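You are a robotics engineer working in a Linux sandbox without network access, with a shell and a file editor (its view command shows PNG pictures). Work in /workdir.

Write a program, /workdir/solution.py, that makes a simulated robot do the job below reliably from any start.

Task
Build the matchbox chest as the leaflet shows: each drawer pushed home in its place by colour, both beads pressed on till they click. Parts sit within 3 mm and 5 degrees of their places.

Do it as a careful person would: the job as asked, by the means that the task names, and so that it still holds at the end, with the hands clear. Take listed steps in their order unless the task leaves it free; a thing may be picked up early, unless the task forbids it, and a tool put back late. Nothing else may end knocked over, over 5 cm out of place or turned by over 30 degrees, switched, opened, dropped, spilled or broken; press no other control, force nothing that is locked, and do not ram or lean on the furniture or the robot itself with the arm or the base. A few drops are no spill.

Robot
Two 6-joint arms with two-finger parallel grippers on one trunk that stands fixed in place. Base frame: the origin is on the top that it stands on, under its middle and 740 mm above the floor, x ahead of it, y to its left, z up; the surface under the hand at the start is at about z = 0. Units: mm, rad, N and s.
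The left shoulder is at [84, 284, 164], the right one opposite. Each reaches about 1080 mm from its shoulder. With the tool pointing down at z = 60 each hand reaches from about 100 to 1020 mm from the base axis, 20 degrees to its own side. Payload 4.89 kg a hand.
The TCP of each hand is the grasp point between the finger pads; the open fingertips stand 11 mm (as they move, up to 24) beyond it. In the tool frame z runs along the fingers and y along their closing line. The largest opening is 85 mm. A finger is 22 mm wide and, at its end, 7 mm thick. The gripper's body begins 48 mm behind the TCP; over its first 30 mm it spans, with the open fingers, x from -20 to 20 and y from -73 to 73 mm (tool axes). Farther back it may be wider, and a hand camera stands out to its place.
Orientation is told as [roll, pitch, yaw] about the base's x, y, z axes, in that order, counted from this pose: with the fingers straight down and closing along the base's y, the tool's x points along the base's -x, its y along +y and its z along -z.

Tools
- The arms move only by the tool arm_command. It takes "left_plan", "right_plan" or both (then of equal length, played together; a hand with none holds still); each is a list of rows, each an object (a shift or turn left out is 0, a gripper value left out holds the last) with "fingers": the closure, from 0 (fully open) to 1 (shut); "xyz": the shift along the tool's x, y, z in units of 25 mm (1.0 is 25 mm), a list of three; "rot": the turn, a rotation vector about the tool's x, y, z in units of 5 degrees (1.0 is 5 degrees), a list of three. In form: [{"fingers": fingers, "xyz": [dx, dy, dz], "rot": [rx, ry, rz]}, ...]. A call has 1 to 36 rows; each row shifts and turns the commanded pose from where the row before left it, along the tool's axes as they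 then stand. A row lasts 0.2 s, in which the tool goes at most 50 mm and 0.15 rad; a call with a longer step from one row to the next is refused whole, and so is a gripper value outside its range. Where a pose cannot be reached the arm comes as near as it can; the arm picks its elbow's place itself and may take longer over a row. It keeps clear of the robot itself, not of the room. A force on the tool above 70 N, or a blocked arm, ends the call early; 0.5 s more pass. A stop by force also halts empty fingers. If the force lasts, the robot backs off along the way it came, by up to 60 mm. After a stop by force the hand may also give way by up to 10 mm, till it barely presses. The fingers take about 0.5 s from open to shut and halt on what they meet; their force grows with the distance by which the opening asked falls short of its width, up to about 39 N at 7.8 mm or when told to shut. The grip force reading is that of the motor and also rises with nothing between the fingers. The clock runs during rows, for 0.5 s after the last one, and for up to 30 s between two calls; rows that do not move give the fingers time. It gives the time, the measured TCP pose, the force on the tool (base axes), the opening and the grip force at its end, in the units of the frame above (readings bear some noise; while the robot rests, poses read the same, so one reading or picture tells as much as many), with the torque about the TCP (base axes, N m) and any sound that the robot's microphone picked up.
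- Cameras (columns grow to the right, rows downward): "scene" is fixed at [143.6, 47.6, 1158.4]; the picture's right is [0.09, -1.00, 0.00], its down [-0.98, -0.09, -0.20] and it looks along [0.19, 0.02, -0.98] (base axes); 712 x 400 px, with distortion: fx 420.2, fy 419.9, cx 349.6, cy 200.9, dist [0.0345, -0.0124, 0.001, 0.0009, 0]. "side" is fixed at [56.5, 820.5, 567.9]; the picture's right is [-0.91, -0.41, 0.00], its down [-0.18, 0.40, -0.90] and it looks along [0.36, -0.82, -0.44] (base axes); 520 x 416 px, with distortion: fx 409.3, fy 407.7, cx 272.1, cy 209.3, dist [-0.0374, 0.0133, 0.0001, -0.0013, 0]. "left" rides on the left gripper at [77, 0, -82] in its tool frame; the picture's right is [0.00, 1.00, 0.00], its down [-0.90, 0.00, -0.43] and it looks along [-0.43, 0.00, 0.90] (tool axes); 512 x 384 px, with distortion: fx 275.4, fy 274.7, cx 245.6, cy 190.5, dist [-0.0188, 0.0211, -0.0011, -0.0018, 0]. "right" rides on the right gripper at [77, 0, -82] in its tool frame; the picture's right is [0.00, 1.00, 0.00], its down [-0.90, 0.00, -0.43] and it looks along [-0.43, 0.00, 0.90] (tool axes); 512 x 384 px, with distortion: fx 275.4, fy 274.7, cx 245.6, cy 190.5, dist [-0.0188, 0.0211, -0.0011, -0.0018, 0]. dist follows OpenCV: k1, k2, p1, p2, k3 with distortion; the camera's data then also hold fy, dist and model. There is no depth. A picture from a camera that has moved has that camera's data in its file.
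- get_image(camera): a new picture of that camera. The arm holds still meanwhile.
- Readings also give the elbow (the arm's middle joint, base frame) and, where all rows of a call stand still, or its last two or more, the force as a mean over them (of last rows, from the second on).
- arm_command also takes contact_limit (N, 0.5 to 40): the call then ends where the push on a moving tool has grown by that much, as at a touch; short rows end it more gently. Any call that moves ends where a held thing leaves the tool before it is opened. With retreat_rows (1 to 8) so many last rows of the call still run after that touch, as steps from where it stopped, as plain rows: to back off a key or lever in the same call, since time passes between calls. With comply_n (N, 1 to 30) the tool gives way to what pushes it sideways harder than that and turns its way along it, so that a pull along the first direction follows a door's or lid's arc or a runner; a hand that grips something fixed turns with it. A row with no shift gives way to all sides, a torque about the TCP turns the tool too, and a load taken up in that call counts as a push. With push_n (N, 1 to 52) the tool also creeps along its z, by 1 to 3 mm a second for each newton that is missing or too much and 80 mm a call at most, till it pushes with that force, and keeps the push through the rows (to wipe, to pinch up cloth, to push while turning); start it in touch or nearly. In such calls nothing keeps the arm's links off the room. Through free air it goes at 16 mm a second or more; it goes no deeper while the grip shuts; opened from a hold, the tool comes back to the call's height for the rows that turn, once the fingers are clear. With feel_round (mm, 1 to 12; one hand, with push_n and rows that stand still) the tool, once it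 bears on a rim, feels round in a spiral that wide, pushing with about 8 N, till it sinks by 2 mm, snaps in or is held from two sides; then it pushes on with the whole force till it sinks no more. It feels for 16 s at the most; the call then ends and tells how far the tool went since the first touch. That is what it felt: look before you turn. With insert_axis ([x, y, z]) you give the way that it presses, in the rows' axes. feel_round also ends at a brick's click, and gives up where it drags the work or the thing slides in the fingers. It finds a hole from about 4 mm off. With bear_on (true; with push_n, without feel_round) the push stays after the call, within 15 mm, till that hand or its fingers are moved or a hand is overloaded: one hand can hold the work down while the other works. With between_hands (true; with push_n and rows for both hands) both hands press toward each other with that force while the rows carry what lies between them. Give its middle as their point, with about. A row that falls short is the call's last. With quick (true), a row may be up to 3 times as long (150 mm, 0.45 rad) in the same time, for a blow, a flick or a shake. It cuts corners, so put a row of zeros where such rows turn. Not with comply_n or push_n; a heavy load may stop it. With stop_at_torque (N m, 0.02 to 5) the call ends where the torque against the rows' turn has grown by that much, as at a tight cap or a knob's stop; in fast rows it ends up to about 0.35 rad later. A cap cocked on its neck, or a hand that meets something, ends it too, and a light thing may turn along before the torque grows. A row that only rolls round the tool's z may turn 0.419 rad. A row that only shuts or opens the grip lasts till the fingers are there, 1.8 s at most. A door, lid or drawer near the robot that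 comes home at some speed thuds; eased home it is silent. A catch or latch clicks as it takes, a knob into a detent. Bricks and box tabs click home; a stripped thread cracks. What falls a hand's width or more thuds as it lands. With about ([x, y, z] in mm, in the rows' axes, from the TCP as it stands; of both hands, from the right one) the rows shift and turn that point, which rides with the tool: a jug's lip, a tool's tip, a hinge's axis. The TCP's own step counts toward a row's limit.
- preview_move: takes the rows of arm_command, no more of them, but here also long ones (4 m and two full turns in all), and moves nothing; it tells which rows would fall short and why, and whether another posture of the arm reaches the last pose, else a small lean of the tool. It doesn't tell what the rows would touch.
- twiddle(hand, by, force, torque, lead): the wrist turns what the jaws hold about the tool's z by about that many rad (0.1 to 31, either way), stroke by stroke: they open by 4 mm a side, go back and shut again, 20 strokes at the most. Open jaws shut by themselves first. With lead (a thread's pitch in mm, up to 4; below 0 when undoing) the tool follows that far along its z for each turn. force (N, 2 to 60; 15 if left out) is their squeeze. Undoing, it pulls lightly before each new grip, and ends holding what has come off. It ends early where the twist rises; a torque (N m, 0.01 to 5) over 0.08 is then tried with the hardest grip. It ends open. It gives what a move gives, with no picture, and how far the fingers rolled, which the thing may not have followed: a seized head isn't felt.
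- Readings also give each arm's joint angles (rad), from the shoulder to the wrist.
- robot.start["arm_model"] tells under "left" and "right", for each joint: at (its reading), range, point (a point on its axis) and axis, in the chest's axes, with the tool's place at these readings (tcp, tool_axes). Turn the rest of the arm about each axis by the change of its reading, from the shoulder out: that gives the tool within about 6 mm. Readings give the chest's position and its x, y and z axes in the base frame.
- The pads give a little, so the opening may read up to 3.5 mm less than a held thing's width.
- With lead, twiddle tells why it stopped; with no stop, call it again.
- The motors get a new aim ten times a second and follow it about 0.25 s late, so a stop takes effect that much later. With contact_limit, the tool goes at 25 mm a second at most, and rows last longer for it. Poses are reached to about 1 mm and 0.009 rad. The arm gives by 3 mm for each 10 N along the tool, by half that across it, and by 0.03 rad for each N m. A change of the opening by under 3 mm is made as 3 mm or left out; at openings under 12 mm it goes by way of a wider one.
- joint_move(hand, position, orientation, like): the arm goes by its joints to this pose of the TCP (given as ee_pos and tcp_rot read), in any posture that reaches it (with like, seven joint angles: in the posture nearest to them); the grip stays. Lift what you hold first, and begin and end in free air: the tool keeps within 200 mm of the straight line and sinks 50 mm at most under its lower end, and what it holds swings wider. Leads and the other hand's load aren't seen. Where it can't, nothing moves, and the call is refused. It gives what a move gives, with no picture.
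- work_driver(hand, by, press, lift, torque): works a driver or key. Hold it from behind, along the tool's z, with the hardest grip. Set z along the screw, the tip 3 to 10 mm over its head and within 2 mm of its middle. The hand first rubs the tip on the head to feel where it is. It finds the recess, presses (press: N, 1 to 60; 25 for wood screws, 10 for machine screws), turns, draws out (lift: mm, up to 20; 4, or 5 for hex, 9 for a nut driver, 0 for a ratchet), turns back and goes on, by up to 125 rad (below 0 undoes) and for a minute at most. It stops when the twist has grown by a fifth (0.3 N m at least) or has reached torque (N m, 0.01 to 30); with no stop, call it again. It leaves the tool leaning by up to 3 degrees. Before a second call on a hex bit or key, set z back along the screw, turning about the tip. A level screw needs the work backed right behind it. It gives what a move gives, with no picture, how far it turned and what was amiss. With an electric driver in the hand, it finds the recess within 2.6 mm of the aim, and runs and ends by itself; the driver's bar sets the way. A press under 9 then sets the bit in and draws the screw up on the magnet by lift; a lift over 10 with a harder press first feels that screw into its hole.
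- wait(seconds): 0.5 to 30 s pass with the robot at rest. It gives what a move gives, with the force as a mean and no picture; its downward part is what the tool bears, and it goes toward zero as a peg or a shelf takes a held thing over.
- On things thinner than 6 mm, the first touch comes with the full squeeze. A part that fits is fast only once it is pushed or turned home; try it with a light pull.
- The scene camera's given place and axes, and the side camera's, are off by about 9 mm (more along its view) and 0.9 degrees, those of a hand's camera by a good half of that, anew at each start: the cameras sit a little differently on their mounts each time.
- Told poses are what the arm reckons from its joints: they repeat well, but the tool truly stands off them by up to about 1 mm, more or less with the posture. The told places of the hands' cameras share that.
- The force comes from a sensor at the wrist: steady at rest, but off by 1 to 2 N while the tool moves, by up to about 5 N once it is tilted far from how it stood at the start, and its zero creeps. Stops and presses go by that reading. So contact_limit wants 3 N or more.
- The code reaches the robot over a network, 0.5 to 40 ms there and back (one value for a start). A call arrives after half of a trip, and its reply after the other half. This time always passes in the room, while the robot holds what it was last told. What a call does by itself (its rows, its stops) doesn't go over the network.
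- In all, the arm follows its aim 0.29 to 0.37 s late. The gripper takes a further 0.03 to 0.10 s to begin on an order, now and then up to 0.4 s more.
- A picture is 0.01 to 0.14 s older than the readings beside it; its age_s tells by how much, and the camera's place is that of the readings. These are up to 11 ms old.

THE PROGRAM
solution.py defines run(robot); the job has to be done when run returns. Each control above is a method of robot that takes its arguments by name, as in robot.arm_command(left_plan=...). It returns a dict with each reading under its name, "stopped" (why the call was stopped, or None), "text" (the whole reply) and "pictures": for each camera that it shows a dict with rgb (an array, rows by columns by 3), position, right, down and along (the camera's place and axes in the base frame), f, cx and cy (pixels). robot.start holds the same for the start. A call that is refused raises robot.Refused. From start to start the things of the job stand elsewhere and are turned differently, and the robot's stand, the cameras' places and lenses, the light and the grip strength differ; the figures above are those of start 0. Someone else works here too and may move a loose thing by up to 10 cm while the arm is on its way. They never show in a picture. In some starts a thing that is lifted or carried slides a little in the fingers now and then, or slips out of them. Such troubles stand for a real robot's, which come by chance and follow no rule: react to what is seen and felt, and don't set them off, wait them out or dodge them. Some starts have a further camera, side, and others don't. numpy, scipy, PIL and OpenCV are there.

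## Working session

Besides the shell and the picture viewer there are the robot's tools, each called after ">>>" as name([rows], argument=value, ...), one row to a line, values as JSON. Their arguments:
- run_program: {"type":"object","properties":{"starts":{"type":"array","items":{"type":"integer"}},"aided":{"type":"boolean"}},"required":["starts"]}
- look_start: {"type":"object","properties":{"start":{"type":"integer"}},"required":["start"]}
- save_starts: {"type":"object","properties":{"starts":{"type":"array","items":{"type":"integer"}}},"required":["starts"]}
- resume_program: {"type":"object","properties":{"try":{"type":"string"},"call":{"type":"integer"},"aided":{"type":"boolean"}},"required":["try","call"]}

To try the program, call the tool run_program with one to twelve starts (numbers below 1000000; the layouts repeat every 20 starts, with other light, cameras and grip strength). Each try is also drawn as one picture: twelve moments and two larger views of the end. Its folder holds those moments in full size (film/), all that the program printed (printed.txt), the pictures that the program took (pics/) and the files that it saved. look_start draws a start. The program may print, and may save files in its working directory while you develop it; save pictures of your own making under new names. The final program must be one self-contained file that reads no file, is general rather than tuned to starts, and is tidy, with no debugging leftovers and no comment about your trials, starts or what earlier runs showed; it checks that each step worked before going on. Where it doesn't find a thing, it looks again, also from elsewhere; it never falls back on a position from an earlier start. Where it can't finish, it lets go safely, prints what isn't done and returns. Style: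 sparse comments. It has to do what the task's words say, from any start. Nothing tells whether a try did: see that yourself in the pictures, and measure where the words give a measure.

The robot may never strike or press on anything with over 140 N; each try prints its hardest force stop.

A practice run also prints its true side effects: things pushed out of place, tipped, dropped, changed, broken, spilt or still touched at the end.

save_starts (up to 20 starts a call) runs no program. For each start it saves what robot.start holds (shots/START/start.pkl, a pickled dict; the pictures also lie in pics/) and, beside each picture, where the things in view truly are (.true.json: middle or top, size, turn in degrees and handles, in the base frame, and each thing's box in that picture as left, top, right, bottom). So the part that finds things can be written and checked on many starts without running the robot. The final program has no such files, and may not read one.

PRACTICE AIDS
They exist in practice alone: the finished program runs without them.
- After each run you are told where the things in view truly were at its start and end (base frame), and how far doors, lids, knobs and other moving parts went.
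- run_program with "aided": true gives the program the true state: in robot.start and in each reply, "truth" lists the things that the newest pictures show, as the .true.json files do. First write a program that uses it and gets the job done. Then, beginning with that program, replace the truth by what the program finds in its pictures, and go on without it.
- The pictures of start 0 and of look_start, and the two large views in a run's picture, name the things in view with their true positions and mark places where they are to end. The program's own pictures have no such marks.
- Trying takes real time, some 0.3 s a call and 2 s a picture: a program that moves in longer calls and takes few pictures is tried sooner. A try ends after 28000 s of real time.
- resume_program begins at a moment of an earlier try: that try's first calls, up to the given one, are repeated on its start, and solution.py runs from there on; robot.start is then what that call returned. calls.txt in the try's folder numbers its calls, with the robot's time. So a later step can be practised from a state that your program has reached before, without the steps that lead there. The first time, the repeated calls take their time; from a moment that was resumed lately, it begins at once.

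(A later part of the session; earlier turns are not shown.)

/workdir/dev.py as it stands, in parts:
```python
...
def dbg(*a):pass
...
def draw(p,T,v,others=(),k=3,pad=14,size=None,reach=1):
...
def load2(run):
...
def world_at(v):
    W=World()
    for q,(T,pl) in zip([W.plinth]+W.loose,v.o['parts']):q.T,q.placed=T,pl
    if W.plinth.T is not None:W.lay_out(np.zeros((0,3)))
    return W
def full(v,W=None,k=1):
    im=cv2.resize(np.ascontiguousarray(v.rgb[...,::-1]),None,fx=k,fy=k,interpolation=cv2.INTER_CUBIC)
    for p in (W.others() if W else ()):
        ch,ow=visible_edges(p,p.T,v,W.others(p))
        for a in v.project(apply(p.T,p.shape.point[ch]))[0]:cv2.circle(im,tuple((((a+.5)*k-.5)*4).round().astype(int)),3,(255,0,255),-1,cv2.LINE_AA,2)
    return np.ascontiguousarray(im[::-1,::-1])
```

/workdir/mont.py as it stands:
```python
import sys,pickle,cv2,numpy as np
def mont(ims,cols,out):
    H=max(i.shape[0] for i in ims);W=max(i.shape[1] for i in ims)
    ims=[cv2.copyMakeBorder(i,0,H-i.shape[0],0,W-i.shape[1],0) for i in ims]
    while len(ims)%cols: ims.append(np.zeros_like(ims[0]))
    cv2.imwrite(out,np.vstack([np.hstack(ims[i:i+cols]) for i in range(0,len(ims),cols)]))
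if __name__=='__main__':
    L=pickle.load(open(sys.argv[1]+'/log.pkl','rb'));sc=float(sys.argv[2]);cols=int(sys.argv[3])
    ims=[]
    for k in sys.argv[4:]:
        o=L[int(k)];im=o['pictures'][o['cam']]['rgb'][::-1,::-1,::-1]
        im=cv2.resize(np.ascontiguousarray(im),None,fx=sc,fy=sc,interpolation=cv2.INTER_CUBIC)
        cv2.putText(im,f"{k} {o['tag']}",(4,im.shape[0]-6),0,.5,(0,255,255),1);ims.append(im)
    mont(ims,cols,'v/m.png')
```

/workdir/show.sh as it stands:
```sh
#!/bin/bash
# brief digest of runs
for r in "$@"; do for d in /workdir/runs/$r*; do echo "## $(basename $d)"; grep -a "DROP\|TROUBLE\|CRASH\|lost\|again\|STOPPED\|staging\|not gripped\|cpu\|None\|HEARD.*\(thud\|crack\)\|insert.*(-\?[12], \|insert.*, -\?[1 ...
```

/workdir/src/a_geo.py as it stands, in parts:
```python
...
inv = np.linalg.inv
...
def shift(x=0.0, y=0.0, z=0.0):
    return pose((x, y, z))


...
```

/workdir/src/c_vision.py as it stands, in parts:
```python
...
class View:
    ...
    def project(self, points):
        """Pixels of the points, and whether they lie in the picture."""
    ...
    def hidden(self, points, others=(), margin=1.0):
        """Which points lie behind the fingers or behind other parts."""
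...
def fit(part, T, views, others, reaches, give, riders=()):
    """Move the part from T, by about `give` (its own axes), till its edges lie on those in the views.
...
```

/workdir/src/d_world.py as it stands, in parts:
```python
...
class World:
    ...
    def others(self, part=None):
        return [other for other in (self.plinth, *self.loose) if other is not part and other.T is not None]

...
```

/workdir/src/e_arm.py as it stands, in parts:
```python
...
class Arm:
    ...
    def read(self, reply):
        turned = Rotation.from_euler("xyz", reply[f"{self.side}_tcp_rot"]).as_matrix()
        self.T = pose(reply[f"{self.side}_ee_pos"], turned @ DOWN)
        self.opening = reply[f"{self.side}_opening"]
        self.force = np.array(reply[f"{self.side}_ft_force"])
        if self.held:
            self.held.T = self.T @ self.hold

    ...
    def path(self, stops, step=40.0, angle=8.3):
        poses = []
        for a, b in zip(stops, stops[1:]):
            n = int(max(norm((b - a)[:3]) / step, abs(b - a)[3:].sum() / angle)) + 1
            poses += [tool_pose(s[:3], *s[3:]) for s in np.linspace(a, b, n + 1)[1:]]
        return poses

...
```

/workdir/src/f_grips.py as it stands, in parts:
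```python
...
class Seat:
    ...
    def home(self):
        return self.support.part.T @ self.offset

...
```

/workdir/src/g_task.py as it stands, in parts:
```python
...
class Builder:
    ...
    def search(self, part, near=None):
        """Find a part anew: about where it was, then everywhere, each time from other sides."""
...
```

>>> run_program(starts=[11,13,14,16,18,19,21,26])

```text
start 11: the program ran to its end; ended at 1075 s after 839 calls; force stops 0; side effects: none; picture: runs/020_start11/film.png
truly, at the start (base frame, mm): chest storey middle [474.0, 75.0, 26.0], turned -90.0 degrees; matchbox drawer middle [485.0, -242.0, 22.0], turned 0.0 degrees; matchbox drawer middle [428.0, -396.0, 22.0], turned -45.0 degrees; chest storey middle [376.0, 75.0, 26.0], turned -90.0 degrees; matchbox drawer middle [438.0, -490.0, 22.0], turned 96.0 degrees; matchbox drawer middle [315.0, -260.0, 22.0], turned 6.0 degrees; chest storey middle [182.0, -67.0, 21.0], turned 144.0 degrees; matchbox drawer middle [314.0, -362.0, 22.0], turned -90.0 degrees; matchbox drawer middle [314.0, -454.0, 22.0], turned -90.0 degrees; chest top middle [408.0, 260.0, 17.0], turned 93.0 degrees; crest middle [284.0, 225.0, 33.0], turned -90.0 degrees; corner bead middle [296.0, -20.0, 20.0], turned -84.0 degrees; corner bead middle [203.0, -154.0, 8.0], turned 0.0 degrees; chest kit leaflet middle [644.0, -135.0, 133.0], turned -89.0 degrees; chest plinth middle [389.0, -120.0, 68.0], turned -90.0 degrees; chest kit board middle [374.0, -120.0, 11.0], turned -90.0 degrees
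truly, at the end (base frame, mm): chest storey middle [390.0, -120.0, 92.0], turned -90.0 degrees; matchbox drawer middle [382.0, -144.0, 64.0], turned -90.0 degrees; matchbox drawer middle [384.0, -94.0, 91.0], turned -90.0 degrees; chest storey middle [390.0, -120.0, 38.0], turned -90.0 degrees; matchbox drawer middle [384.0, -145.0, 91.0], turned -90.0 degrees; matchbox drawer middle [384.0, -95.0, 37.0], turned -90.0 degrees; chest storey middle [390.0, -119.0, 65.0], turned -90.0 degrees; matchbox drawer middle [384.0, -145.0, 37.0], turned -90.0 degrees; matchbox drawer middle [384.0, -95.0, 64.0], turned -90.0 degrees; chest top middle [390.0, -120.0, 110.0], turned -90.0 degrees; crest middle [408.0, -119.0, 126.0], turned 90.0 degrees; corner bead middle [389.0, -62.0, 122.0], turned -84.0 degrees; corner bead middle [389.0, -177.0, 122.0], turned -1.0 degrees; beech block middle [284.0, -695.0, 14.0], turned -90.0 degrees; stain bottle middle [164.0, -682.0, 39.0], turned -90.0 degrees; wax brush middle [169.0, -762.0, 45.0], turned -90.0 degrees
The chest is built.

start 13: the program ran to its end; ended at 1283 s after 1009 calls; force stops 0; side effects: none; picture: runs/020_start13/film.png
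truly, at the start (base frame, mm): chest storey middle [474.0, 75.0, 26.0], turned -90.0 degrees; matchbox drawer middle [396.0, -294.0, 22.0], turned -96.0 degrees; matchbox drawer middle [439.0, -362.0, 22.0], turned -90.0 degrees; chest storey middle [376.0, 75.0, 26.0], turned -90.0 degrees; matchbox drawer middle [468.0, -503.0, 22.0], turned 18.0 degrees; matchbox drawer middle [301.0, -286.0, 22.0], turned 123.0 degrees; chest storey middle [212.0, 62.0, 24.0], turned 149.0 degrees; matchbox drawer middle [314.0, -362.0, 22.0], turned -90.0 degrees; matchbox drawer middle [303.0, -493.0, 22.0], turned -97.0 degrees; chest top middle [497.0, 288.0, 17.0], turned -75.0 degrees; crest middle [284.0, 225.0, 33.0], turned -90.0 degrees; corner bead middle [237.0, -232.0, 20.0], turned -5.0 degrees; chest kit leaflet middle [642.0, -146.0, 133.0], turned -91.0 degrees; chest plinth middle [389.0, -120.0, 68.0], turned -90.0 degrees; chest kit board middle [374.0, -120.0, 11.0], turned -90.0 degrees
truly, at the end (base frame, mm): chest storey middle [390.0, -119.0, 92.0], turned -90.0 degrees; matchbox drawer middle [384.0, -94.0, 37.0], turned -90.0 degrees; matchbox drawer middle [384.0, -144.0, 37.0], turned -90.0 degrees; chest storey middle [390.0, -119.0, 65.0], turned -90.0 degrees; matchbox drawer middle [384.0, -94.0, 64.0], turned -90.0 degrees; matchbox drawer middle [384.0, -145.0, 64.0], turned -90.0 degrees; chest storey middle [390.0, -119.0, 38.0], turned -90.0 degrees; matchbox drawer middle [384.0, -95.0, 91.0], turned -90.0 degrees; matchbox drawer middle [384.0, -145.0, 91.0], turned -90.0 degrees; chest top middle [390.0, -119.0, 110.0], turned -90.0 degrees; crest middle [408.0, -119.0, 126.0], turned 90.0 degrees; corner bead middle [389.0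, -177.0, 122.0], turned -18.0 degrees; corner bead middle [389.0, -62.0, 122.0], turned -34.0 degrees; beech block middle [284.0, -695.0, 14.0], turned -90.0 degrees; stain bottle middle [164.0, -682.0, 39.0], turned -90.0 degrees; burnisher middle [89.0, -682.0, 39.0], turned -90.0 degrees
blue drawer of storey 2: the blue drawer slipped out of the fingers
The chest is built.

start 14: the program ran to its end; ended at 2113 s after 1529 calls; force stops 0; side effects: none; picture: runs/020_start14/film.png
truly, at the start (base frame, mm): chest storey middle [494.0, 36.0, 26.0], turned 89.0 degrees; matchbox drawer middle [471.0, -291.0, 22.0], turned 105.0 degrees; matchbox drawer middle [439.0, -362.0, 22.0], turned -90.0 degrees; chest storey middle [402.0, 72.0, 26.0], turned -84.0 degrees; matchbox drawer middle [439.0, -454.0, 22.0], turned -90.0 degrees; matchbox drawer middle [290.0, -223.0, 22.0], turned -90.0 degrees; chest storey middle [217.0, 8.0, 25.0], turned 179.0 degrees; matchbox drawer middle [309.0, -334.0, 22.0], turned 92.0 degrees; matchbox drawer middle [250.0, -493.0, 22.0], turned 9.0 degrees; chest top middle [382.0, 237.0, 17.0], turned -123.0 degrees; crest middle [284.0, 225.0, 33.0], turned -90.0 degrees; corner bead middle [183.0, -122.0, 8.0], turned 134.0 degrees; corner bead middle [182.0, -198.0, 8.0], turned -53.0 degrees; chest kit leaflet middle [639.0, -123.0, 133.0], turned -89.0 degrees; chest plinth middle [389.0, -120.0, 68.0], turned -90.0 degrees; chest kit board middle [374.0, -120.0, 11.0], turned -90.0 degrees
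truly, at the end (base frame, mm): chest storey middle [390.0, -120.0, 65.0], turned -90.0 degrees; matchbox drawer middle [383.0, -145.0, 64.0], turned -91.0 degrees; matchbox drawer middle [384.0, -145.0, 37.0], turned -90.0 degrees; chest storey middle [390.0, -120.0, 38.0], turned -90.0 degrees; matchbox drawer middle [384.0, -145.0, 91.0], turned -90.0 degrees; matchbox drawer middle [384.0, -95.0, 37.0], turned -90.0 degrees; chest storey middle [390.0, -120.0, 92.0], turned -90.0 degrees; matchbox drawer middle [384.0, -95.0, 91.0], turned -90.0 degrees; matchbox drawer middle [384.0, -95.0, 64.0], turned -90.0 degrees; chest top middle [390.0, -120.0, 110.0], turned -90.0 degrees; crest middle [408.0, -119.0, 126.0], turned 90.0 degrees; corner bead middle [389.0, -62.0, 122.0], turned 105.0 degrees; corner bead middle [389.0, -177.0, 122.0], turned -81.0 degrees; beech block middle [284.0, -695.0, 14.0], turned -90.0 degrees; stain bottle middle [164.0, -682.0, 39.0], turned -90.0 degrees; wax brush middle [169.0, -762.0, 45.0], turned -90.0 degrees
crest: the crest is not in its seat
crest: a crest is not to be seen
green drawer of storey 3: the green drawer slipped out of the fingers
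crest: a crest is not to be seen
Not done: crest.

start 16: the program ran to its end; ended at 1032 s after 793 calls; force stops 0; side effects: none; picture: runs/020_start16/film.png
truly, at the start (base frame, mm): chest storey middle [474.0, 75.0, 26.0], turned -90.0 degrees; matchbox drawer middle [452.0, -296.0, 22.0], turned 94.0 degrees; matchbox drawer middle [465.0, -382.0, 22.0], turned -122.0 degrees; chest storey middle [362.0, 101.0, 26.0], turned -1.0 degrees; matchbox drawer middle [339.0, -437.0, 22.0], turned -117.0 degrees; matchbox drawer middle [314.0, -270.0, 22.0], turned -90.0 degrees; chest storey middle [165.0, 33.0, 20.0], turned -133.0 degrees; matchbox drawer middle [314.0, -362.0, 22.0], turned -90.0 degrees; matchbox drawer middle [293.0, -530.0, 22.0], turned -120.0 degrees; chest top middle [427.0, 268.0, 17.0], turned 169.0 degrees; crest middle [284.0, 225.0, 33.0], turned -90.0 degrees; corner bead middle [198.0, -71.0, 8.0], turned -161.0 degrees; corner bead middle [270.0, -207.0, 20.0], turned 127.0 degrees; chest kit leaflet middle [639.0, -120.0, 133.0], turned -90.0 degrees; chest plinth middle [389.0, -120.0, 68.0], turned -90.0 degrees; chest kit board middle [374.0, -120.0, 11.0], turned -90.0 degrees
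truly, at the end (base frame, mm): chest storey middle [390.0, -119.0, 92.0], turned -90.0 degrees; matchbox drawer middle [384.0, -145.0, 64.0], turned -90.0 degrees; matchbox drawer middle [384.0, -94.0, 91.0], turned -90.0 degrees; chest storey middle [390.0, -120.0, 65.0], turned -90.0 degrees; matchbox drawer middle [384.0, -95.0, 64.0], turned -90.0 degrees; matchbox drawer middle [384.0, -94.0, 37.0], turned -90.0 degrees; chest storey middle [390.0, -120.0, 38.0], turned -90.0 degrees; matchbox drawer middle [384.0, -145.0, 37.0], turned -90.0 degrees; matchbox drawer middle [384.0, -144.0, 91.0], turned -90.0 degrees; chest top middle [390.0, -119.0, 110.0], turned -90.0 degrees; crest middle [407.0, -119.0, 126.0], turned 90.0 degrees; corner bead middle [389.0, -177.0, 122.0], turned 168.0 degrees; corner bead middle [389.0, -62.0, 122.0], turned 97.0 degrees; beech block middle [284.0, -695.0, 14.0], turned -90.0 degrees; stain bottle middle [164.0, -682.0, 39.0], turned -90.0 degrees
The chest is built.

start 18: the program ran to its end; ended at 1192 s after 899 calls; force stops 0; side effects: none; picture: runs/020_start18/film.png
truly, at the start (base frame, mm): chest storey middle [474.0, 75.0, 26.0], turned -90.0 degrees; matchbox drawer middle [481.0, -233.0, 22.0], turned 135.0 degrees; matchbox drawer middle [421.0, -385.0, 22.0], turned 80.0 degrees; chest storey middle [376.0, 75.0, 26.0], turned -90.0 degrees; matchbox drawer middle [446.0, -484.0, 22.0], turned -161.0 degrees; matchbox drawer middle [313.0, -253.0, 22.0], turned 134.0 degrees; chest storey middle [162.0, 20.0, 20.0], turned -33.0 degrees; matchbox drawer middle [314.0, -362.0, 22.0], turned -90.0 degrees; matchbox drawer middle [280.0, -463.0, 22.0], turned -156.0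 degrees; chest top middle [397.0, 231.0, 17.0], turned -90.0 degrees; crest middle [284.0, 225.0, 33.0], turned -90.0 degrees; corner bead middle [203.0, -84.0, 8.0], turned 62.0 degrees; corner bead middle [165.0, -141.0, 8.0], turned -21.0 degrees; chest kit leaflet middle [646.0, -9.0, 133.0], turned -91.0 degrees; chest plinth middle [389.0, -120.0, 68.0], turned -90.0 degrees; chest kit board middle [374.0, -120.0, 11.0], turned -90.0 degrees
truly, at the end (base frame, mm): chest storey middle [390.0, -121.0, 92.0], turned -90.0 degrees; matchbox drawer middle [384.0, -95.0, 37.0], turned -90.0 degrees; matchbox drawer middle [384.0, -96.0, 91.0], turned -90.0 degrees; chest storey middle [390.0, -120.0, 38.0], turned -90.0 degrees; matchbox drawer middle [384.0, -95.0, 64.0], turned -90.0 degrees; matchbox drawer middle [384.0, -145.0, 64.0], turned -90.0 degrees; chest storey middle [390.0, -120.0, 65.0], turned -90.0 degrees; matchbox drawer middle [384.0, -146.0, 37.0], turned -90.0 degrees; matchbox drawer middle [384.0, -146.0, 91.0], turned -90.0 degrees; chest top middle [390.0, -121.0, 110.0], turned -90.0 degrees; crest middle [408.0, -121.0, 126.0], turned -90.0 degrees; corner bead middle [389.0, -178.0, 122.0], turned 66.0 degrees; corner bead middle [389.0, -63.0, 122.0], turned -52.0 degrees; beech block middle [284.0, -695.0, 14.0], turned -90.0 degrees; stain bottle middle [164.0, -682.0, 39.0], turned -90.0 degrees; wax brush middle [169.0, -762.0, 45.0], turned -90.0 degrees
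The chest is built.

start 19: the program ran to its end; ended at 1136 s after 901 calls; force stops 0; side effects: none; picture: runs/020_start19/film.png
truly, at the start (base frame, mm): chest storey middle [436.0, 136.0, 26.0], turned -81.0 degrees; matchbox drawer middle [442.0, -190.0, 22.0], turned -170.0 degrees; matchbox drawer middle [376.0, -319.0, 22.0], turned 158.0 degrees; chest storey middle [326.0, 125.0, 26.0], turned -90.0 degrees; matchbox drawer middle [373.0, -416.0, 22.0], turned 126.0 degrees; matchbox drawer middle [275.0, -193.0, 22.0], turned -96.0 degrees; chest storey middle [128.0, 196.0, 21.0], turned 140.0 degrees; matchbox drawer middle [264.0, -355.0, 22.0], turned 162.0 degrees; matchbox drawer middle [273.0, -478.0, 22.0], turned -34.0 degrees; chest top middle [430.0, 297.0, 17.0], turned 161.0 degrees; crest middle [234.0, 275.0, 33.0], turned -90.0 degrees; corner bead middle [182.0, -66.0, 20.0], turned -135.0 degrees; corner bead middle [186.0, -130.0, 20.0], turned -134.0 degrees; chest kit leaflet middle [598.0, -87.0, 133.0], turned -91.0 degrees; chest plinth middle [339.0, -70.0, 68.0], turned -90.0 degrees; chest kit board middle [324.0, -70.0, 11.0], turned -90.0 degrees
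truly, at the end (base frame, mm): chest storey middle [340.0, -71.0, 65.0], turned -90.0 degrees; matchbox drawer middle [334.0, -95.0, 64.0], turned -90.0 degrees; matchbox drawer middle [334.0, -45.0, 91.0], turned -90.0 degrees; chest storey middle [340.0, -71.0, 38.0], turned -90.0 degrees; matchbox drawer middle [334.0, -46.0, 64.0], turned -90.0 degrees; matchbox drawer middle [334.0, -45.0, 37.0], turned -90.0 degrees; chest storey middle [340.0, -71.0, 92.0], turned -90.0 degrees; matchbox drawer middle [332.0, -96.0, 37.0], turned -90.0 degrees; matchbox drawer middle [334.0, -95.0, 91.0], turned -90.0 degrees; chest top middle [340.0, -70.0, 110.0], turned -90.0 degrees; crest middle [358.0, -69.0, 126.0], turned -90.0 degrees; corner bead middle [339.0, -128.0, 122.0], turned 164.0 degrees; corner bead middle [339.0, -13.0, 122.0], turned -164.0 degrees; beech block middle [234.0, -645.0, 14.0], turned -90.0 degrees; stain bottle middle [114.0, -632.0, 39.0], turned -90.0 degrees; match carton middle [629.0, -670.0, 25.0], turned -85.0 degrees
The chest is built.

start 21: the program ran to its end; ended at 1171 s after 876 calls; force stops 0; side effects: none; picture: runs/020_start21/film.png
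truly, at the start (base frame, mm): chest storey middle [493.0, 41.0, 26.0], turned 93.0 degrees; matchbox drawer middle [476.0, -288.0, 22.0], turned -156.0 degrees; matchbox drawer middle [439.0, -362.0, 22.0], turned -90.0 degrees; chest storey middle [376.0, 75.0, 26.0], turned -90.0 degrees; matchbox drawer middle [409.0, -427.0, 22.0], turned 95.0 degrees; matchbox drawer middle [314.0, -270.0, 22.0], turned -90.0 degrees; chest storey middle [248.0, 40.0, 26.0], turned 38.0 degrees; matchbox drawer middle [315.0, -386.0, 22.0], turned 88.0 degrees; matchbox drawer middle [340.0, -520.0, 22.0], turned 77.0 degrees; chest top middle [391.0, 260.0, 17.0], turned -88.0 degrees; crest middle [284.0, 225.0, 33.0], turned -90.0 degrees; corner bead middle [190.0, -124.0, 8.0], turned -82.0 degrees; corner bead middle [293.0, -197.0, 20.0], turned -65.0 degrees; chest kit leaflet middle [646.0, -113.0, 133.0], turned -91.0 degrees; chest plinth middle [389.0, -120.0, 68.0], turned -90.0 degrees; chest kit board middle [374.0, -120.0, 11.0], turned -90.0 degrees
truly, at the end (base frame, mm): chest storey middle [390.0, -121.0, 65.0], turned -90.0 degrees; matchbox drawer middle [384.0, -145.0, 64.0], turned -90.0 degrees; matchbox drawer middle [384.0, -95.0, 91.0], turned -90.0 degrees; chest storey middle [390.0, -120.0, 92.0], turned -90.0 degrees; matchbox drawer middle [384.0, -146.0, 91.0], turned -90.0 degrees; matchbox drawer middle [384.0, -96.0, 37.0], turned -90.0 degrees; chest storey middle [390.0, -121.0, 38.0], turned -90.0 degrees; matchbox drawer middle [384.0, -146.0, 37.0], turned -90.0 degrees; matchbox drawer middle [384.0, -95.0, 64.0], turned -90.0 degrees; chest top middle [390.0, -120.0, 110.0], turned -90.0 degrees; crest middle [408.0, -120.0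, 126.0], turned 90.0 degrees; corner bead middle [389.0, -178.0, 122.0], turned -111.0 degrees; corner bead middle [389.0, -63.0, 122.0], turned -96.0 degrees; beech block middle [284.0, -695.0, 14.0], turned -90.0 degrees; stain bottle middle [164.0, -682.0, 39.0], turned -90.0 degrees
The chest is built.

start 26: the program ran to its end; ended at 1193 s after 977 calls; force stops 0; side effects: none; picture: runs/020_start26/film.png
truly, at the start (base frame, mm): chest storey middle [424.0, 75.0, 26.0], turned -90.0 degrees; matchbox drawer middle [428.0, -226.0, 22.0], turned 108.0 degrees; matchbox drawer middle [341.0, -379.0, 22.0], turned -159.0 degrees; chest storey middle [326.0, 75.0, 26.0], turned -90.0 degrees; matchbox drawer middle [389.0, -454.0, 22.0], turned -90.0 degrees; matchbox drawer middle [257.0, -188.0, 22.0], turned -180.0 degrees; chest storey middle [114.0, 122.0, 20.0], turned 153.0 degrees; matchbox drawer middle [237.0, -289.0, 22.0], turned -38.0 degrees; matchbox drawer middle [228.0, -489.0, 22.0], turned -123.0 degrees; chest top middle [433.0, 295.0, 17.0], turned 163.0 degrees; crest middle [234.0, 225.0, 33.0], turned -90.0 degrees; corner bead middle [209.0, -26.0, 20.0], turned 71.0 degrees; corner bead middle [179.0, -109.0, 20.0], turned -170.0 degrees; chest kit leaflet middle [598.0, -137.0, 133.0], turned -89.0 degrees; windmill kit board middle [534.0, -120.0, 729.0], turned -90.0 degrees; chest plinth middle [339.0, -120.0, 68.0], turned -90.0 degrees
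truly, at the end (base frame, mm): chest storey middle [340.0, -121.0, 65.0], turned -90.0 degrees; matchbox drawer middle [334.0, -96.0, 37.0], turned -90.0 degrees; matchbox drawer middle [334.0, -146.0, 37.0], turned -90.0 degrees; chest storey middle [340.0, -121.0, 38.0], turned -90.0 degrees; matchbox drawer middle [334.0, -96.0, 64.0], turned -90.0 degrees; matchbox drawer middle [334.0, -146.0, 64.0], turned -90.0 degrees; chest storey middle [340.0, -121.0, 92.0], turned -90.0 degrees; matchbox drawer middle [334.0, -96.0, 91.0], turned -90.0 degrees; matchbox drawer middle [334.0, -146.0, 91.0], turned -90.0 degrees; chest top middle [340.0, -121.0, 110.0], turned -90.0 degrees; crest middle [358.0, -121.0, 126.0], turned -90.0 degrees; corner bead middle [339.0, -63.0, 122.0], turned 69.0 degrees; corner bead middle [339.0, -178.0, 122.0], turned 157.0 degrees; beech block middle [234.0, -695.0, 14.0], turned -90.0 degrees; wax brush middle [119.0, -762.0, 45.0], turned -90.0 degrees; match carton middle [629.0, -720.0, 25.0], turned -85.0 degrees
The chest is built.
```

```bash
cd /workdir; awk '/===== 6/,/===== 7/' runs/020_start14/dbg.txt | cut -c1-130 | head -24; for s in 11 19 14; do echo "# $s"; grep -a "pushed\|verify.*drawer\|== review" runs/020_start$s/dbg.txt | cut -d']' -f2- | cut -c1-90; done
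```

```text
[440 557s p89] ===== 6 crest
[448 569s p91] best crest [(0.55)]
[448 569s p91] examined crest [284.  224.8  32.3] y-90 t0 0.55 2
[450 569s p91] plan left cost 0.0 19.2 [-90.  -0.   0.] [90. -0.  0.]
[459 578s p94] chest [ 389.62 -119.77   11.07] -0.1 0.55
[459 578s p94] support [ 0.01  0.   -0.  ] -0.1 0.85
[462 584s p95] hover crest [ 0.07 -0.36  0.1 ] [0.38 0.08] 0.32
[465 589s p95] down [-0.02  0.46  0.09] [-0.1  0.   0.1]
[472 602s p95] rim crest -0.32 [-0.3  0.3  1.4]
[475 606s p95] settle 0 [ 0.1 -0.3  0.1] 0.24
[476 608s p95] insert crest (0, 0) left -0.92 short 0 [ 0.05 -0.47 -0.92] [0.  0.1 2.6]
[488 622s p98] chest [ 389.39 -120.59   10.96] -0.11 0.68
[488 622s p98] support [ 0.03 -0.05  0.  ] -0.1 0.74
[488 622s p98] verify crest 0 [ 0.45 -0.81 -0.4 ] 0.5 0.37
[488 622s p98] TROUBLE the crest is not in its seat
[498 630s p101] chest [ 389.3  -120.28   11.06] -0.12 0.64
[498 630s p101] support [ 0.03 -0.12  0.  ] -0.12 0.7
[498 630s p101] verify crest 0 [ 0.33 -1.18 -0.56] 0.7 0.37
[512 654s p105] best crest [(0.19)]
[512 654s p105] best crest [(0.2)]
[512 654s p105] best crest [(0.2)]
[512 654s p105] best crest [(0.16)]
[512 654s p105] best crest [(0.38), (0.31)]
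[512 654s p105] best crest [(0.5), (0.48)]
# 11
 pushed [ 0.04  0.22 -1.  ] [-2.9 -0.2  0.5]
 verify blue drawer 0 [0.32 0.04 0.01] 0.0 0.55
 pushed [-0.07  0.07 -0.3 ] [-1.1  0.5  0.5]
 verify green drawer 0 [ 0.3  -0.18  0.  ] 0.0 0.54
 pushed [ 0.49  0.46 -0.1 ] [-2.4  0.4  1.6]
 verify red drawer 0 [-0.68 -0.05  0.05] 0.0 0.53
 pushed [-9.56  0.31 -0.3 ] [-0.1  0.5  1.5]
 verify blue drawer 0 [-5.48 -0.01  0.03] 0.0 0.22
 verify blue drawer 7 [-8.69  0.06  0.02] 0.0 0.49
 pushed [ 0.65  0.2  -0.2 ] [-1.6  0.3  1.8]
 verify blue drawer 0 [-0.34  0.1  -0.03] 0.0 0.58
 pushed [-2.09  0.24  0.  ] [-0.5  1.   1.6]
 verify green drawer 0 [-1.01  0.21  0.05] 0.0 0.52
 pushed [ 1.4   0.11 -0.1 ] [-0.4  0.6  1.4]
 verify red drawer 0 [0.12 0.1  0.01] 0.0 0.59
 ===== review
 verify blue drawer 0 [-0.19  0.03  0.04] 0.0 0.56
 verify green drawer 0 [-0.02 -0.23  0.  ] 0.0 0.54
 verify red drawer 0 [-2.42  0.18  0.08] 0.0 0.48
 verify red drawer 0 [-2.73  0.17  0.02] 0.0 0.56
 verify blue drawer 0 [-1.18  0.1  -0.02] 0.0 0.46
 verify green drawer 0 [-0.32  0.46  0.27] 0.0 0.53
 verify red drawer 0 [0.47 0.2  0.19] 0.0 0.65
 pushed [ 0.66 -0.1   0.28] [-1.9  0.8  1.2]
 verify red drawer 0 [-0.73  0.04  0.02] 0.0 0.57
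# 19
 pushed [-0.2   0.39 -0.6 ] [-1.9 -0.9 -0.1]
 verify blue drawer 0 [-0.14  0.11  0.02] 0.0 0.55
 pushed [-2.01  0.23 -0.3 ] [-1.5 -1.  -0.4]
 verify green drawer 0 [-0.49  0.03  0.01] 0.0 0.46
 pushed [0.62 0.13 0.1 ] [-3.7 -1.4  0.1]
 verify red drawer 0 [ 0.1  -0.04  0.02] 0.0 0.55
 pushed [ 0.11  0.29 -0.1 ] [-2.3 -0.6  0.1]
 verify blue drawer 0 [-0.3   0.07  0.08] 0.0 0.54
 pushed [ 0.5   0.22 -0.3 ] [-2.8 -1.   0.4]
 verify green drawer 0 [0.38 0.02 0.03] 0.0 0.54
 pushed [-9.9   0.24  0.2 ] [-0.8  0.   1.6]
 verify red drawer 0 [-7.35 -0.01  0.01] 0.0 0.31
 verify red drawer 7 [-9.66  0.11  0.1 ] 0.0 0.4
 pushed [ 0.79 -0.24 -0.07] [-2.2 -0.7  2.5]
 verify red drawer 0 [-0.1   0.24  0.06] 0.0 0.52
 ===== review
 verify blue drawer 0 [ 0.07 -0.02  0.07] 0.0 0.49
 verify green drawer 0 [-1.   -0.14  0.02] 0.0 0.46
 verify red drawer 0 [ 0.29 -0.15 -0.  ] 0.0 0.53
 verify blue drawer 0 [ 0.45 -0.04  0.05] 0.0 0.56
 verify green drawer 0 [-0.43 -0.04  0.2 ] 0.0 0.53
 verify red drawer 0 [-0.16  0.01  0.12] 0.0 0.5
# 14
 pushed [ 0.81  0.57 -0.26] [-3.  -2.9  0.6]
 verify blue drawer 0 [ 0.72 -0.    0.08] 0.0 0.47
 verify blue drawer 7 [ 0.51 -0.04  0.08] 0.0 0.52
 pushed [-0.66  0.36 -0.4 ] [-2.3 -2.5  0.7]
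 verify green drawer 0 [ 1.18 -0.02  0.01] 0.0 0.36
 pushed [ 1.12 -0.25 -0.1 ] [-3.3 -2.2  0.4]
 verify red drawer 0 [-0.02 -0.04  0.09] 0.0 0.53
 pushed [-30.1    0.34   0.4 ] [-0.8 -2.7 -0.3]
 verify blue drawer 0 [ 0. -0.  0.] 0.0 0.0
 verify blue drawer 21 [-26.19  -0.1   -0.04] 0.0 0.25
 verify blue drawer 28 [-2.965e+01  1.000e-01 -1.000e-02] 0.0 0.51
 pushed [-2.03  0.06 -0.13] [-1.1 -3.4 -0.1]
 verify blue drawer 0 [-0.63  0.16  0.04] 0.0 0.52
 pushed [ 1.05 -0.17 -0.1 ] [-1.7 -2.1  0.9]
 verify green drawer 0 [ 0.22 -0.04  0.1 ] 0.0 0.49
 pushed [ 0.71  0.49 -0.3 ] [-2.  -3.   0.5]
 verify red drawer 0 [0.18 0.21 0.12] 0.0 0.55
 ===== review
 verify blue drawer 0 [ 0.02 -0.06  0.08] 0.0 0.52
 verify green drawer 0 [0.28 0.01 0.06] 0.0 0.43
 verify red drawer 0 [0.25 0.1  0.18] 0.0 0.51
 verify blue drawer 0 [-0.91  0.23  0.12] 0.0 0.56
 verify green drawer 0 [-0.42  0.08  0.29] 0.0 0.5
 verify red drawer 0 [-0.    0.21  0.14] 0.0 0.56
```

```bash
cd /workdir && grep -a "verify crest" runs/01[678]*/dbg.txt runs/020*/dbg.txt | awk '{print $NF}' | tr '\n' ' '; echo; grep -a "examined crest\|hover crest" runs/01[678]*/dbg.txt runs/020*/dbg.txt | awk '/examined/{printf "e%s ", $(NF-1)} /hover/{printf "h%s ", $NF}'; python3 - <<'EOF'
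from dev import *
V,c=load2('020_start14')
ims=[]
for i in (95,96,97):
    v=V[i];W=world_at(V[98]);p=W.crest
    p.T=W.top.T@shift(18,0,1);p.placed=True
    ims.append(draw(p,p.T,v,W.others(p),size=440,pad=25))
for i in (89,90,94):
    v=V[i];W=world_at(V[94]);p=W.crest
    ims.append(draw(p,p.T,v,W.others(p),size=440,pad=25))
cv2.imwrite('v/a.png',np.vstack([np.hstack([cv2.copyMakeBorder(i,0,440-i.shape[0],0,445-i.shape[1],0) for i in ims[k:k+3]]) for k in (0,3)]))
EOF
```

```text
0.68 0.6 0.58 0.59 0.52 0.65 0.52 0.56 0.58 0.56 0.63 0.65 0.1 0.45 0.54 0.12 0.46 0.65 0.45 0.56 0.58 0.45 0.56 0.52 0.37 0.37 0.51 0.62 0.55 0.74 0.4 0.26 0.47 0.5 0.69 0.46 0.6 
e0.65 h0.42 e0.61 h0.39 e0.59 h0.38 e0.73 h0.86 e0.73 h0.9 e0.74 h0.88 e0.74 e0.78 e0.77 e0.79 e0.77 e0.65 e0.65 e0.61 e0.67 e0.65 e0.68 e0.68 e0.65 e0.65 e0.64 e0.66 e0.59 h0.4 e0.58 h0.33 e0.61 h0.42 e0.62 h0.42 e0.67 h0.45 e0.58 h0.3 e0.65 h0.66 e0.56 h0.52 e0.87 h0.57 e0.71 h0.65 e0.67 h0.75 e0.54 h0.31 e0.53 h0.32 e0.6 h0.39 e0.58 h0.41 e0.55 h0.32 e0.0 e0.13 e0.54 h0.33 e0.67 h0.48 e0.5 h0.31 e0.57 h0.36 e0.56 h0.38 
```

View /workdir/v/a.png

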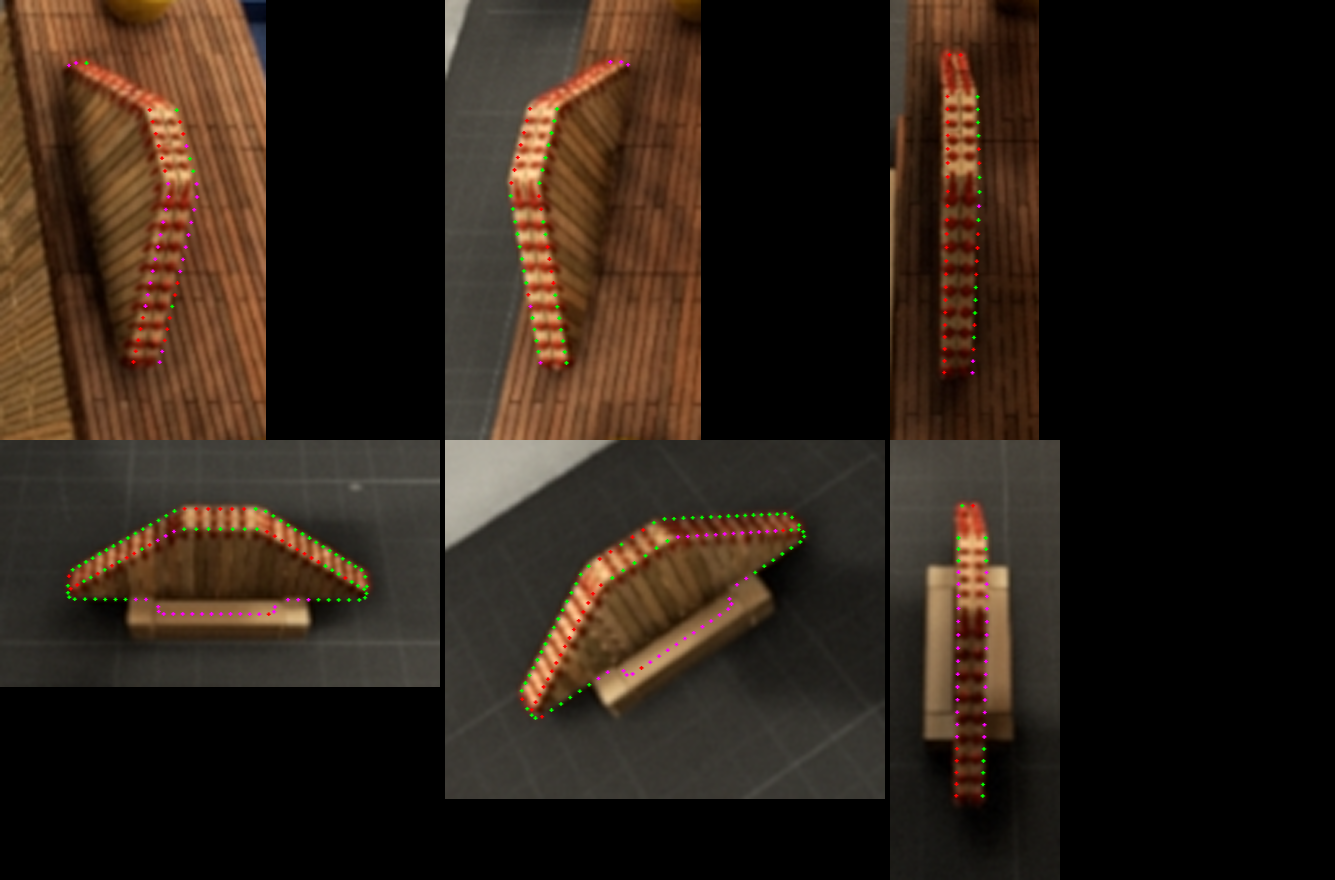

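```bash
cd /workdir && cat > t23.py <<'EOF'
from dev import *
import re
for run in sorted(glob.glob('runs/020*')):
    V,c=load2(os.path.abspath(run));L=open(run+'/dbg.txt').read().split('\n')
    out=[];stage=0
    for l in L:
        m=re.search(r'===== (\w+)',l)
        if m:stage=13 if m[1]=='review' else int(m[1])
        m=re.match(r'\[\d+ \d+s p(\d+)\] chest',l)
        if m and (stage in(12,13) or stage==5):
            n=int(m[1]);vs=V[n-3:n];W=world_at(V[min(n,len(V)-1)]);p=W.crest;home=W.top.T@shift(18,0,1);p.T=home;p.placed=True
            r=[]
            for s in (0,7):
                T,sh=fit(p,home@shift(z=s),vs,W.others(p),(4,2,1),(1,1,10,2,2,2));r.append((sh,(inv(home)@T)[:3,3]))
            sh,o=r[0];out.append(f"{stage}:{sh:.2f}/{r[1][0]:.2f} z{o[2]:.1f}")
    print(run[-7:],' '.join(out))
EOF
OMP_NUM_THREADS=1 python3 t23.py
```

```text
start11 5:0.05/0.03 z-5.1 5:0.05/0.03 z-2.8 12:0.47/0.03 z-0.5 12:0.48/0.07 z0.1 13:0.45/0.09 z0.3 13:0.52/0.50 z0.1 13:0.52/0.54 z0.0
start13 5:0.06/0.03 z-5.7 5:0.04/0.02 z-4.1 12:0.00/0.00 z0.0 12:0.47/0.08 z0.2 12:0.45/0.09 z0.1 13:0.50/0.11 z0.1
start14 5:0.04/0.03 z-5.3 5:0.04/0.02 z-4.5 12:0.39/0.39 z-0.2 12:0.39/0.28 z0.2 13:0.54/0.46 z-0.2
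start16 5:0.04/0.02 z-5.3 5:0.04/0.03 z-4.5 12:0.49/0.49 z0.0 12:0.41/0.12 z-0.0 13:0.62/0.49 z-0.1
start18 5:0.04/0.02 z-5.1 5:0.04/0.02 z-4.2 12:0.51/0.11 z-0.1 12:0.45/0.08 z-0.4 13:0.73/0.75 z-0.4
start19 5:0.04/0.03 z-3.9 5:0.03/0.02 z-3.2 12:0.39/0.09 z-0.3 12:0.37/0.31 z0.3 12:0.36/0.23 z0.3 13:0.26/0.23 z2.6 13:0.47/0.47 z-0.1
start21 5:0.04/0.03 z-5.1 5:0.04/0.03 z-5.0 12:0.29/0.28 z0.2 12:0.33/0.16 z0.5 13:0.69/0.64 z-0.1
start26 5:0.03/0.02 z-4.1 5:0.04/0.02 z-4.2 12:0.00/0.00 z0.0 12:0.47/0.11 z-0.0 13:0.57/0.22 z0.3
```

```bash
cd /workdir && python3 - <<'EOF'
import glob,re,collections,numpy as np
S=collections.defaultdict(list)
for f in glob.glob('runs/01[67]*/dbg.txt')+glob.glob('runs/020*/dbg.txt'):
    for l in open(f):
        w=l.split(']',1)[-1].split()
        if not w:continue
        k=[x for x in('storey','top','bead','crest','drawer') if x in w[1:3]]
        if w[0]=='hover':S['hover '+k[0]].append(float(w[-1]))
        if w[0]=='examined':S['exam '+k[0]].append(float(w[-2]))
        if w[0]=='verify' and '0' in w[2:4]:S['verify '+k[0]].append(float(w[-1]))
        if w[0]=='chest':S['chest'].append(float(w[-1]))
for k in sorted(S):
    v=np.sort(S[k]);print(k,len(v),v[:9],np.median(v))
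EOF
W=130 ./show.sh 020 | grep -v "best\|cpu"
```

```text
chest 459 [0.17 0.18 0.21 0.39 0.41 0.41 0.42 0.42 0.42] 0.57
exam bead 45 [0.   0.54 0.56 0.58 0.6  0.64 0.66 0.66 0.68] 0.8
exam crest 37 [0.   0.13 0.5  0.54 0.55 0.56 0.57 0.58 0.58] 0.65
exam drawer 167 [0.59 0.6  0.71 0.74 0.75 0.75 0.75 0.76 0.76] 0.86
exam storey 61 [0.78 0.82 0.83 0.83 0.83 0.83 0.85 0.85 0.85] 0.91
exam top 17 [0.91 0.97 0.98 0.99 0.99 0.99 1.01 1.02 1.02] 1.02
hover bead 33 [0.66 0.68 0.69 0.73 0.74 0.74 0.81 0.83 0.83] 0.85
hover crest 19 [0.31 0.32 0.33 0.33 0.36 0.38 0.38 0.39 0.39] 0.4
hover drawer 167 [0.   0.   0.58 0.62 0.64 0.66 0.67 0.67 0.67] 0.77
hover storey 60 [0.   0.   0.   0.   0.   0.01 0.04 0.15 0.82] 0.93
hover top 17 [0.89 0.9  0.91 0.91 0.91 0.92 0.93 0.93 0.93] 0.93
verify bead 67 [0.   0.   0.01 0.12 0.13 0.42 0.7  0.71 0.73] 0.85
verify crest 29 [0.26 0.37 0.37 0.4  0.45 0.46 0.47 0.5  0.51] 0.56
verify drawer 176 [0.   0.   0.   0.   0.   0.   0.19 0.22 0.26] 0.525
## 020_start11
[543 703s p112] insert green drawer (1, 0) left 29.85 short 30 [-29.85  -0.     2.  ] [-1.  0.  0.]
[655 848s p126] insert blue drawer (1, 0) left 21.74 short 22 [-21.74  -0.38   1.7 ] [-0.4  0.8 -0.8]
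## 020_start13
[98 116s p30] found red drawer None
[580 714s p111] staging red drawer right [-7.  0. -0.] [-0. -0.  0.] [ 434. -469.   12.] 1.0
[583 726s p112] lost red drawer [ 302.9 -492.6   22.1] y-97 t0
[597 744s p116] found again red drawer [ 467.9 -501.8   22.5] y18 t1
[684 859s p129] HEARD heard: thud
[684 859s p129] STOPPED stopped in row 8 (right hand): the held thing left the tool; the commanded pose is now the measured one
[684 859s p129] DROP blue drawer [ 305.  -261.1  150.3] y159 t0 37.1
[684 859s p129] TROUBLE the blue drawer slipped out of the fingers
[698 882s p133] found again blue drawer [ 307.5 -269.5   21.8] y140 t0
[744 950s p142] insert blue drawer (1, 0) left 50.16 short 30 [-50.16   0.15   1.76] [-0.9  0.9 -1.5]
[749 956s p142] insert blue drawer (-1, 0) left 55.89 short 30 [-55.9   -0.06  -1.04] [-0.5  1.4 -0.6]
[754 962s p142] insert blue drawer (0, 1) left 53.44 short 30 [-53.44   0.9    1.  ] [-0.7  0.5 -0.4]
[759 968s p142] insert blue drawer (0, -1) left 53.94 short 30 [-53.94  -0.6    0.7 ] [ 0.2  1.2 -0.9]
[772 985s p143] insert blue drawer (1, 1) left 30.36 short 30 [-30.36   1.17   1.76] [-0.5  0.1 -1.9]
## 020_start14
[120 159s p36] lost storey [216.9   8.2  24.4] y180 t10
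[130 176s p39] found again storey [159.   35.9  19.3] y171 t5
[157 213s p43] insert storey (1, 0) left 99.5 short 0 [1.20e+00 2.00e-02 9.95e+01] [0.  0.5 0.4]
[161 218s p43] insert storey (-1, 0) left 98.7 short 0 [-0.72  0.42 98.7 ] [-0.1  0.7 -0.8]
[167 230s p43] insert storey (0, 1) left 0.1 short 0 [0.37 1.16 0.1 ] [0.1 0.3 1.1]
[488 622s p98] TROUBLE the crest is not in its seat
[512 654s p105] found again crest [ 448.6 -501.2    7.1] y5 t88
[518 664s p107] lost crest [ 448.6 -501.2    7.1] y5 t88
[530 680s p111] found again crest [ 360.3 -137.    43.6] y-83 t2
[536 694s p113] lost crest [ 360.3 -137.    43.6] y-83 t2
[600 796s p133] found again crest None
[656 879s p149] TROUBLE a crest is not to be seen
[708 962s p165] TROUBLE a crest is not to be seen
[760 1046s p181] TROUBLE a crest is not to be seen
[814 1137s p197] TROUBLE a crest is not to be seen
[855 1191s p204] insert blue drawer (1, 0) left 23.89 short 24 [-23.89  -0.04   2.1 ] [-0.4 -1.7  0.5]
[1088 1502s p237] STOPPED stopped in row 9 (right hand): the held thing left the tool; the commanded pose is now the measured one
[1088 1502s p237] DROP green drawer [ 309.3 -279.5  150. ] y136 t0 37.1
[1088 1502s p237] TROUBLE the green drawer slipped out of the fingers
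[1102 1520s p241] found again green drawer [ 311.5 -296.4   21.9] y120 t1
[1166 1571s p249] HEARD heard: thud
[1166 1571s p249] STOPPED stopped in row 8 (right hand): the held thing left the tool; the commanded pose is now the measured one
[1166 1571s p249] DROP green drawer [ 311.7 -264.9  150.3] y151 t0 35.5
[1166 1571s p249] TROUBLE the green drawer slipped out of the fingers
[1180 1591s p253] found again green drawer [ 316.7 -275.6   21.8] y139 t1
[1369 1852s p291] TROUBLE a crest is not to be seen
[1422 1939s p307] TROUBLE a crest is not to be seen
[1475 2023s p323] TROUBLE a crest is not to be seen
[1527 2107s p339] TROUBLE a crest is not to be seen
## 020_start16
## 020_start18
[157 201s p43] lost storey [473.7  74.8  25.7] y-90 t0
[169 220s p47] found again storey [473.2 -20.   25.6] y91 t0
[606 767s p118] staging red drawer right [-66. -15.   0.] [ -0. -15.   0.] [334.  70.  12.] 1.0
[656 851s p124] insert red drawer (1, 0) left 21.43 short 22 [-21.43   0.59   2.16] [ 0.9  0.4 -1.9]
[692 900s p129] staging blue drawer right [-136.   -0.   -0.] [-0. -0.  0.] [ 354. -280.   12.] 1.0
## 020_start19
[269 335s p61] insert top (1, 0) left 19.3 short 0 [ 1.6  0.  19.3] [-0.5 -0.1  2.1]
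[273 340s p61] insert top (-1, 0) left 19.3 short 0 [-1.4 -0.5 19.3] [ 0.  -0.3  2.1]
[277 346s p61] insert top (0, 1) left -0.1 short 0 [ 0.52  1.3  -0.1 ] [-0.4  0.   3.1]
[617 751s p114] staging red drawer right [ 56. -16.  -0.] [ -0. -15.   0.] [394. 120.  12.] 1.0
[837 1062s p144] insert red drawer (1, 0) left 21.36 short 22 [-21.36  -0.04   1.3 ] [0.3 1.2 1.1]
## 020_start21
[106 143s p32] lost storey [486.5  40.4  25.6] y94 t1
[118 164s p36] found again storey [492.9  40.6  25.2] y94 t0
[208 284s p56] lost storey [376.1  74.9  25.6] y-90 t0
[220 304s p60] found again storey [283.1  37.4  25.5] y-90 t0
[584 770s p122] insert green drawer (1, 0) left 21.41 short 22 [-21.41  -0.23   1.92] [-1.8 -0.9 -1.8]
[640 851s p129] insert red drawer (1, 0) left 50.12 short 22 [-50.12   0.26   1.64] [-1.6 -0.3 -1.6]
[647 862s p129] insert red drawer (-1, 0) left 21.27 short 22 [-21.27  -0.07   0.3 ] [-1.4 -1.1  0.5]
[735 981s p141] staging green drawer right [-0.  0. -0.] [-0. -0.  0.] [ 454. -300.   12.] 1.0
[839 1129s p154] insert red drawer (1, 0) left 21.35 short 22 [-21.35  -0.34   1.24] [-1.3 -0.8 -0.6]
## 020_start26
[208 272s p51] insert storey (1, 0) left 45.41 short 0 [ 1.52 -0.25 45.41] [-0.1 -0.4  0.3]
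[212 279s p51] insert storey (-1, 0) left -0.89 short 0 [-1.43 -0.25 -0.89] [-0.4  0.   3.7]
[335 445s p76] lost bead [ 179.  -109.6   19.9] y-90 t0
[348 465s p80] found again bead [ 235.8 -126.8   20.6] y-90 t0
[550 710s p112] staging blue drawer right [0. 0. 0.] [90. -0.  0.] [334.  70.  12.] 1.0
[791 972s p138] staging green drawer right [ 52. -15.   0.] [ -0. -15.   0.] [ 344. -320.   12.] 1.0
[895 1091s p152] staging red drawer right [-32. -15.  -1.] [ -0. -15.   0.] [ 364. -470.   12.] 1.0
```

```bash
cd /workdir && grep -a -n "best red\|found.*drawer" runs/020_start13/dbg.txt | head -14 | cut -c1-120; awk '/===== 9/,/===== 10/' runs/020_start13/dbg.txt | cut -c1-130 | head -14; python3 - <<'EOF'
from dev import *
V,c=load2('020_start13')
W=world_at(V[30]);spot=np.array([[468,-503,22.]])
vs=[v for v in V[:30] if v.project(spot)[1][0] and not v.hidden(spot)[0]]
print([V.index(v) for v in vs])
ims=[full(v,W) for v in vs[-3:]]+[full(V[111],world_at(V[111]))]
cv2.imwrite('v/a.png',mont(ims,2) if False else np.vstack([np.hstack(ims[:2]),np.hstack(ims[2:4])]))
EOF
```

```text
15:[98 116s p30] found blue drawer [ 395.6 -293.6   22.2] y-96 t1
17:[98 116s p30] found green drawer [ 314.  -360.9   21.6] y-90 t1
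18:[98 116s p30] best red drawer [(0.64), (0.44), (0.13), (0.06)]
19:[98 116s p30] best red drawer [(0.47), (0.37), (0.15), (0.11)]
20:[98 116s p30] found red drawer [ 303.3 -492.4   21.9] y-97 t2
22:[98 116s p30] found blue drawer [ 301.3 -285.4   22.2] y123 t1
24:[98 116s p30] found green drawer [ 438.7 -361.    21.8] y-90 t1
25:[98 116s p30] best red drawer [(0.47), (0.37), (0.15), (0.11)]
26:[98 116s p30] best red drawer [(0.47), (0.37), (0.15), (0.12)]
27:[98 116s p30] best red drawer [(0.47), (0.37), (0.17), (0.15)]
28:[98 116s p30] best red drawer [(0.43), (0.34), (0.15), (0.11)]
29:[98 116s p30] best red drawer [(0.47), (0.37), (0.15), (0.11)]
30:[98 116s p30] found red drawer None
212:[564 704s p111] best red drawer [(0.8), (0.59), (0.26), (0.26)]
[556 693s p109] ===== 9 red drawer of storey 2
[557 693s p109] reach right [ 306. -486.  122.    0.   12.   -4.] (row 6: the arm would meet the robot's body; short by 11.0 mm an
[558 693s p109] reach right [ 306. -486.  122.    0.   12.   -4.] (row 7: the arm would meet the robot's body; short by 14.0 mm an
[564 704s p111] best red drawer [(0.8), (0.59), (0.26), (0.26)]
[564 704s p111] examined red drawer [ 302.9 -492.6   22.1] y-97 t0 0.8 2
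[565 704s p111] reach right [ 282. -490.   36.   -7.   20.   -0.] (row 17: the arm would meet the robot's body; short by 50.0 mm a
[566 704s p111] reach right [ 285. -490.   37.   -7.   10.   -0.] (row 17: the arm would meet the robot's body; short by 12.0 mm a
[567 704s p111] reach right [ 287. -491.   37.   -7.    0.   -0.] (row 22: the arm would meet the robot's body; short by 5.0 mm an
[568 704s p111] reach right [ 292. -491.   37. -187.  -15.    0.] (row 11: the arm would meet the robot's body; short by 44.0 mm a
[571 714s p111] reach left [ 282. -490.   36.   -7.   20.   -0.] (row 17: the arm would meet the other arm; short by 32.0 mm and 0
[572 714s p111] reach left [ 285. -490.   37.   -7.   10.   -0.] (row 17: the arm would meet the other arm; short by 8.0 mm and 0.
[573 714s p111] reach left [ 287. -491.   37.   -7.    0.   -0.] (row 20: the arm would meet the other arm; short by 42.0 mm and 0
[574 714s p111] reach left [ 292. -491.   37. -187.  -15.    0.] (row 30: the arm would meet the robot's body; short by 43.0 mm an
[575 714s p111] reach right [ 282. -490.   36.   -7.   20.   -0.] (row 11: the arm would meet the robot's body; short by 50.0 mm a
[0, 6, 10, 11, 27, 28, 29]
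```

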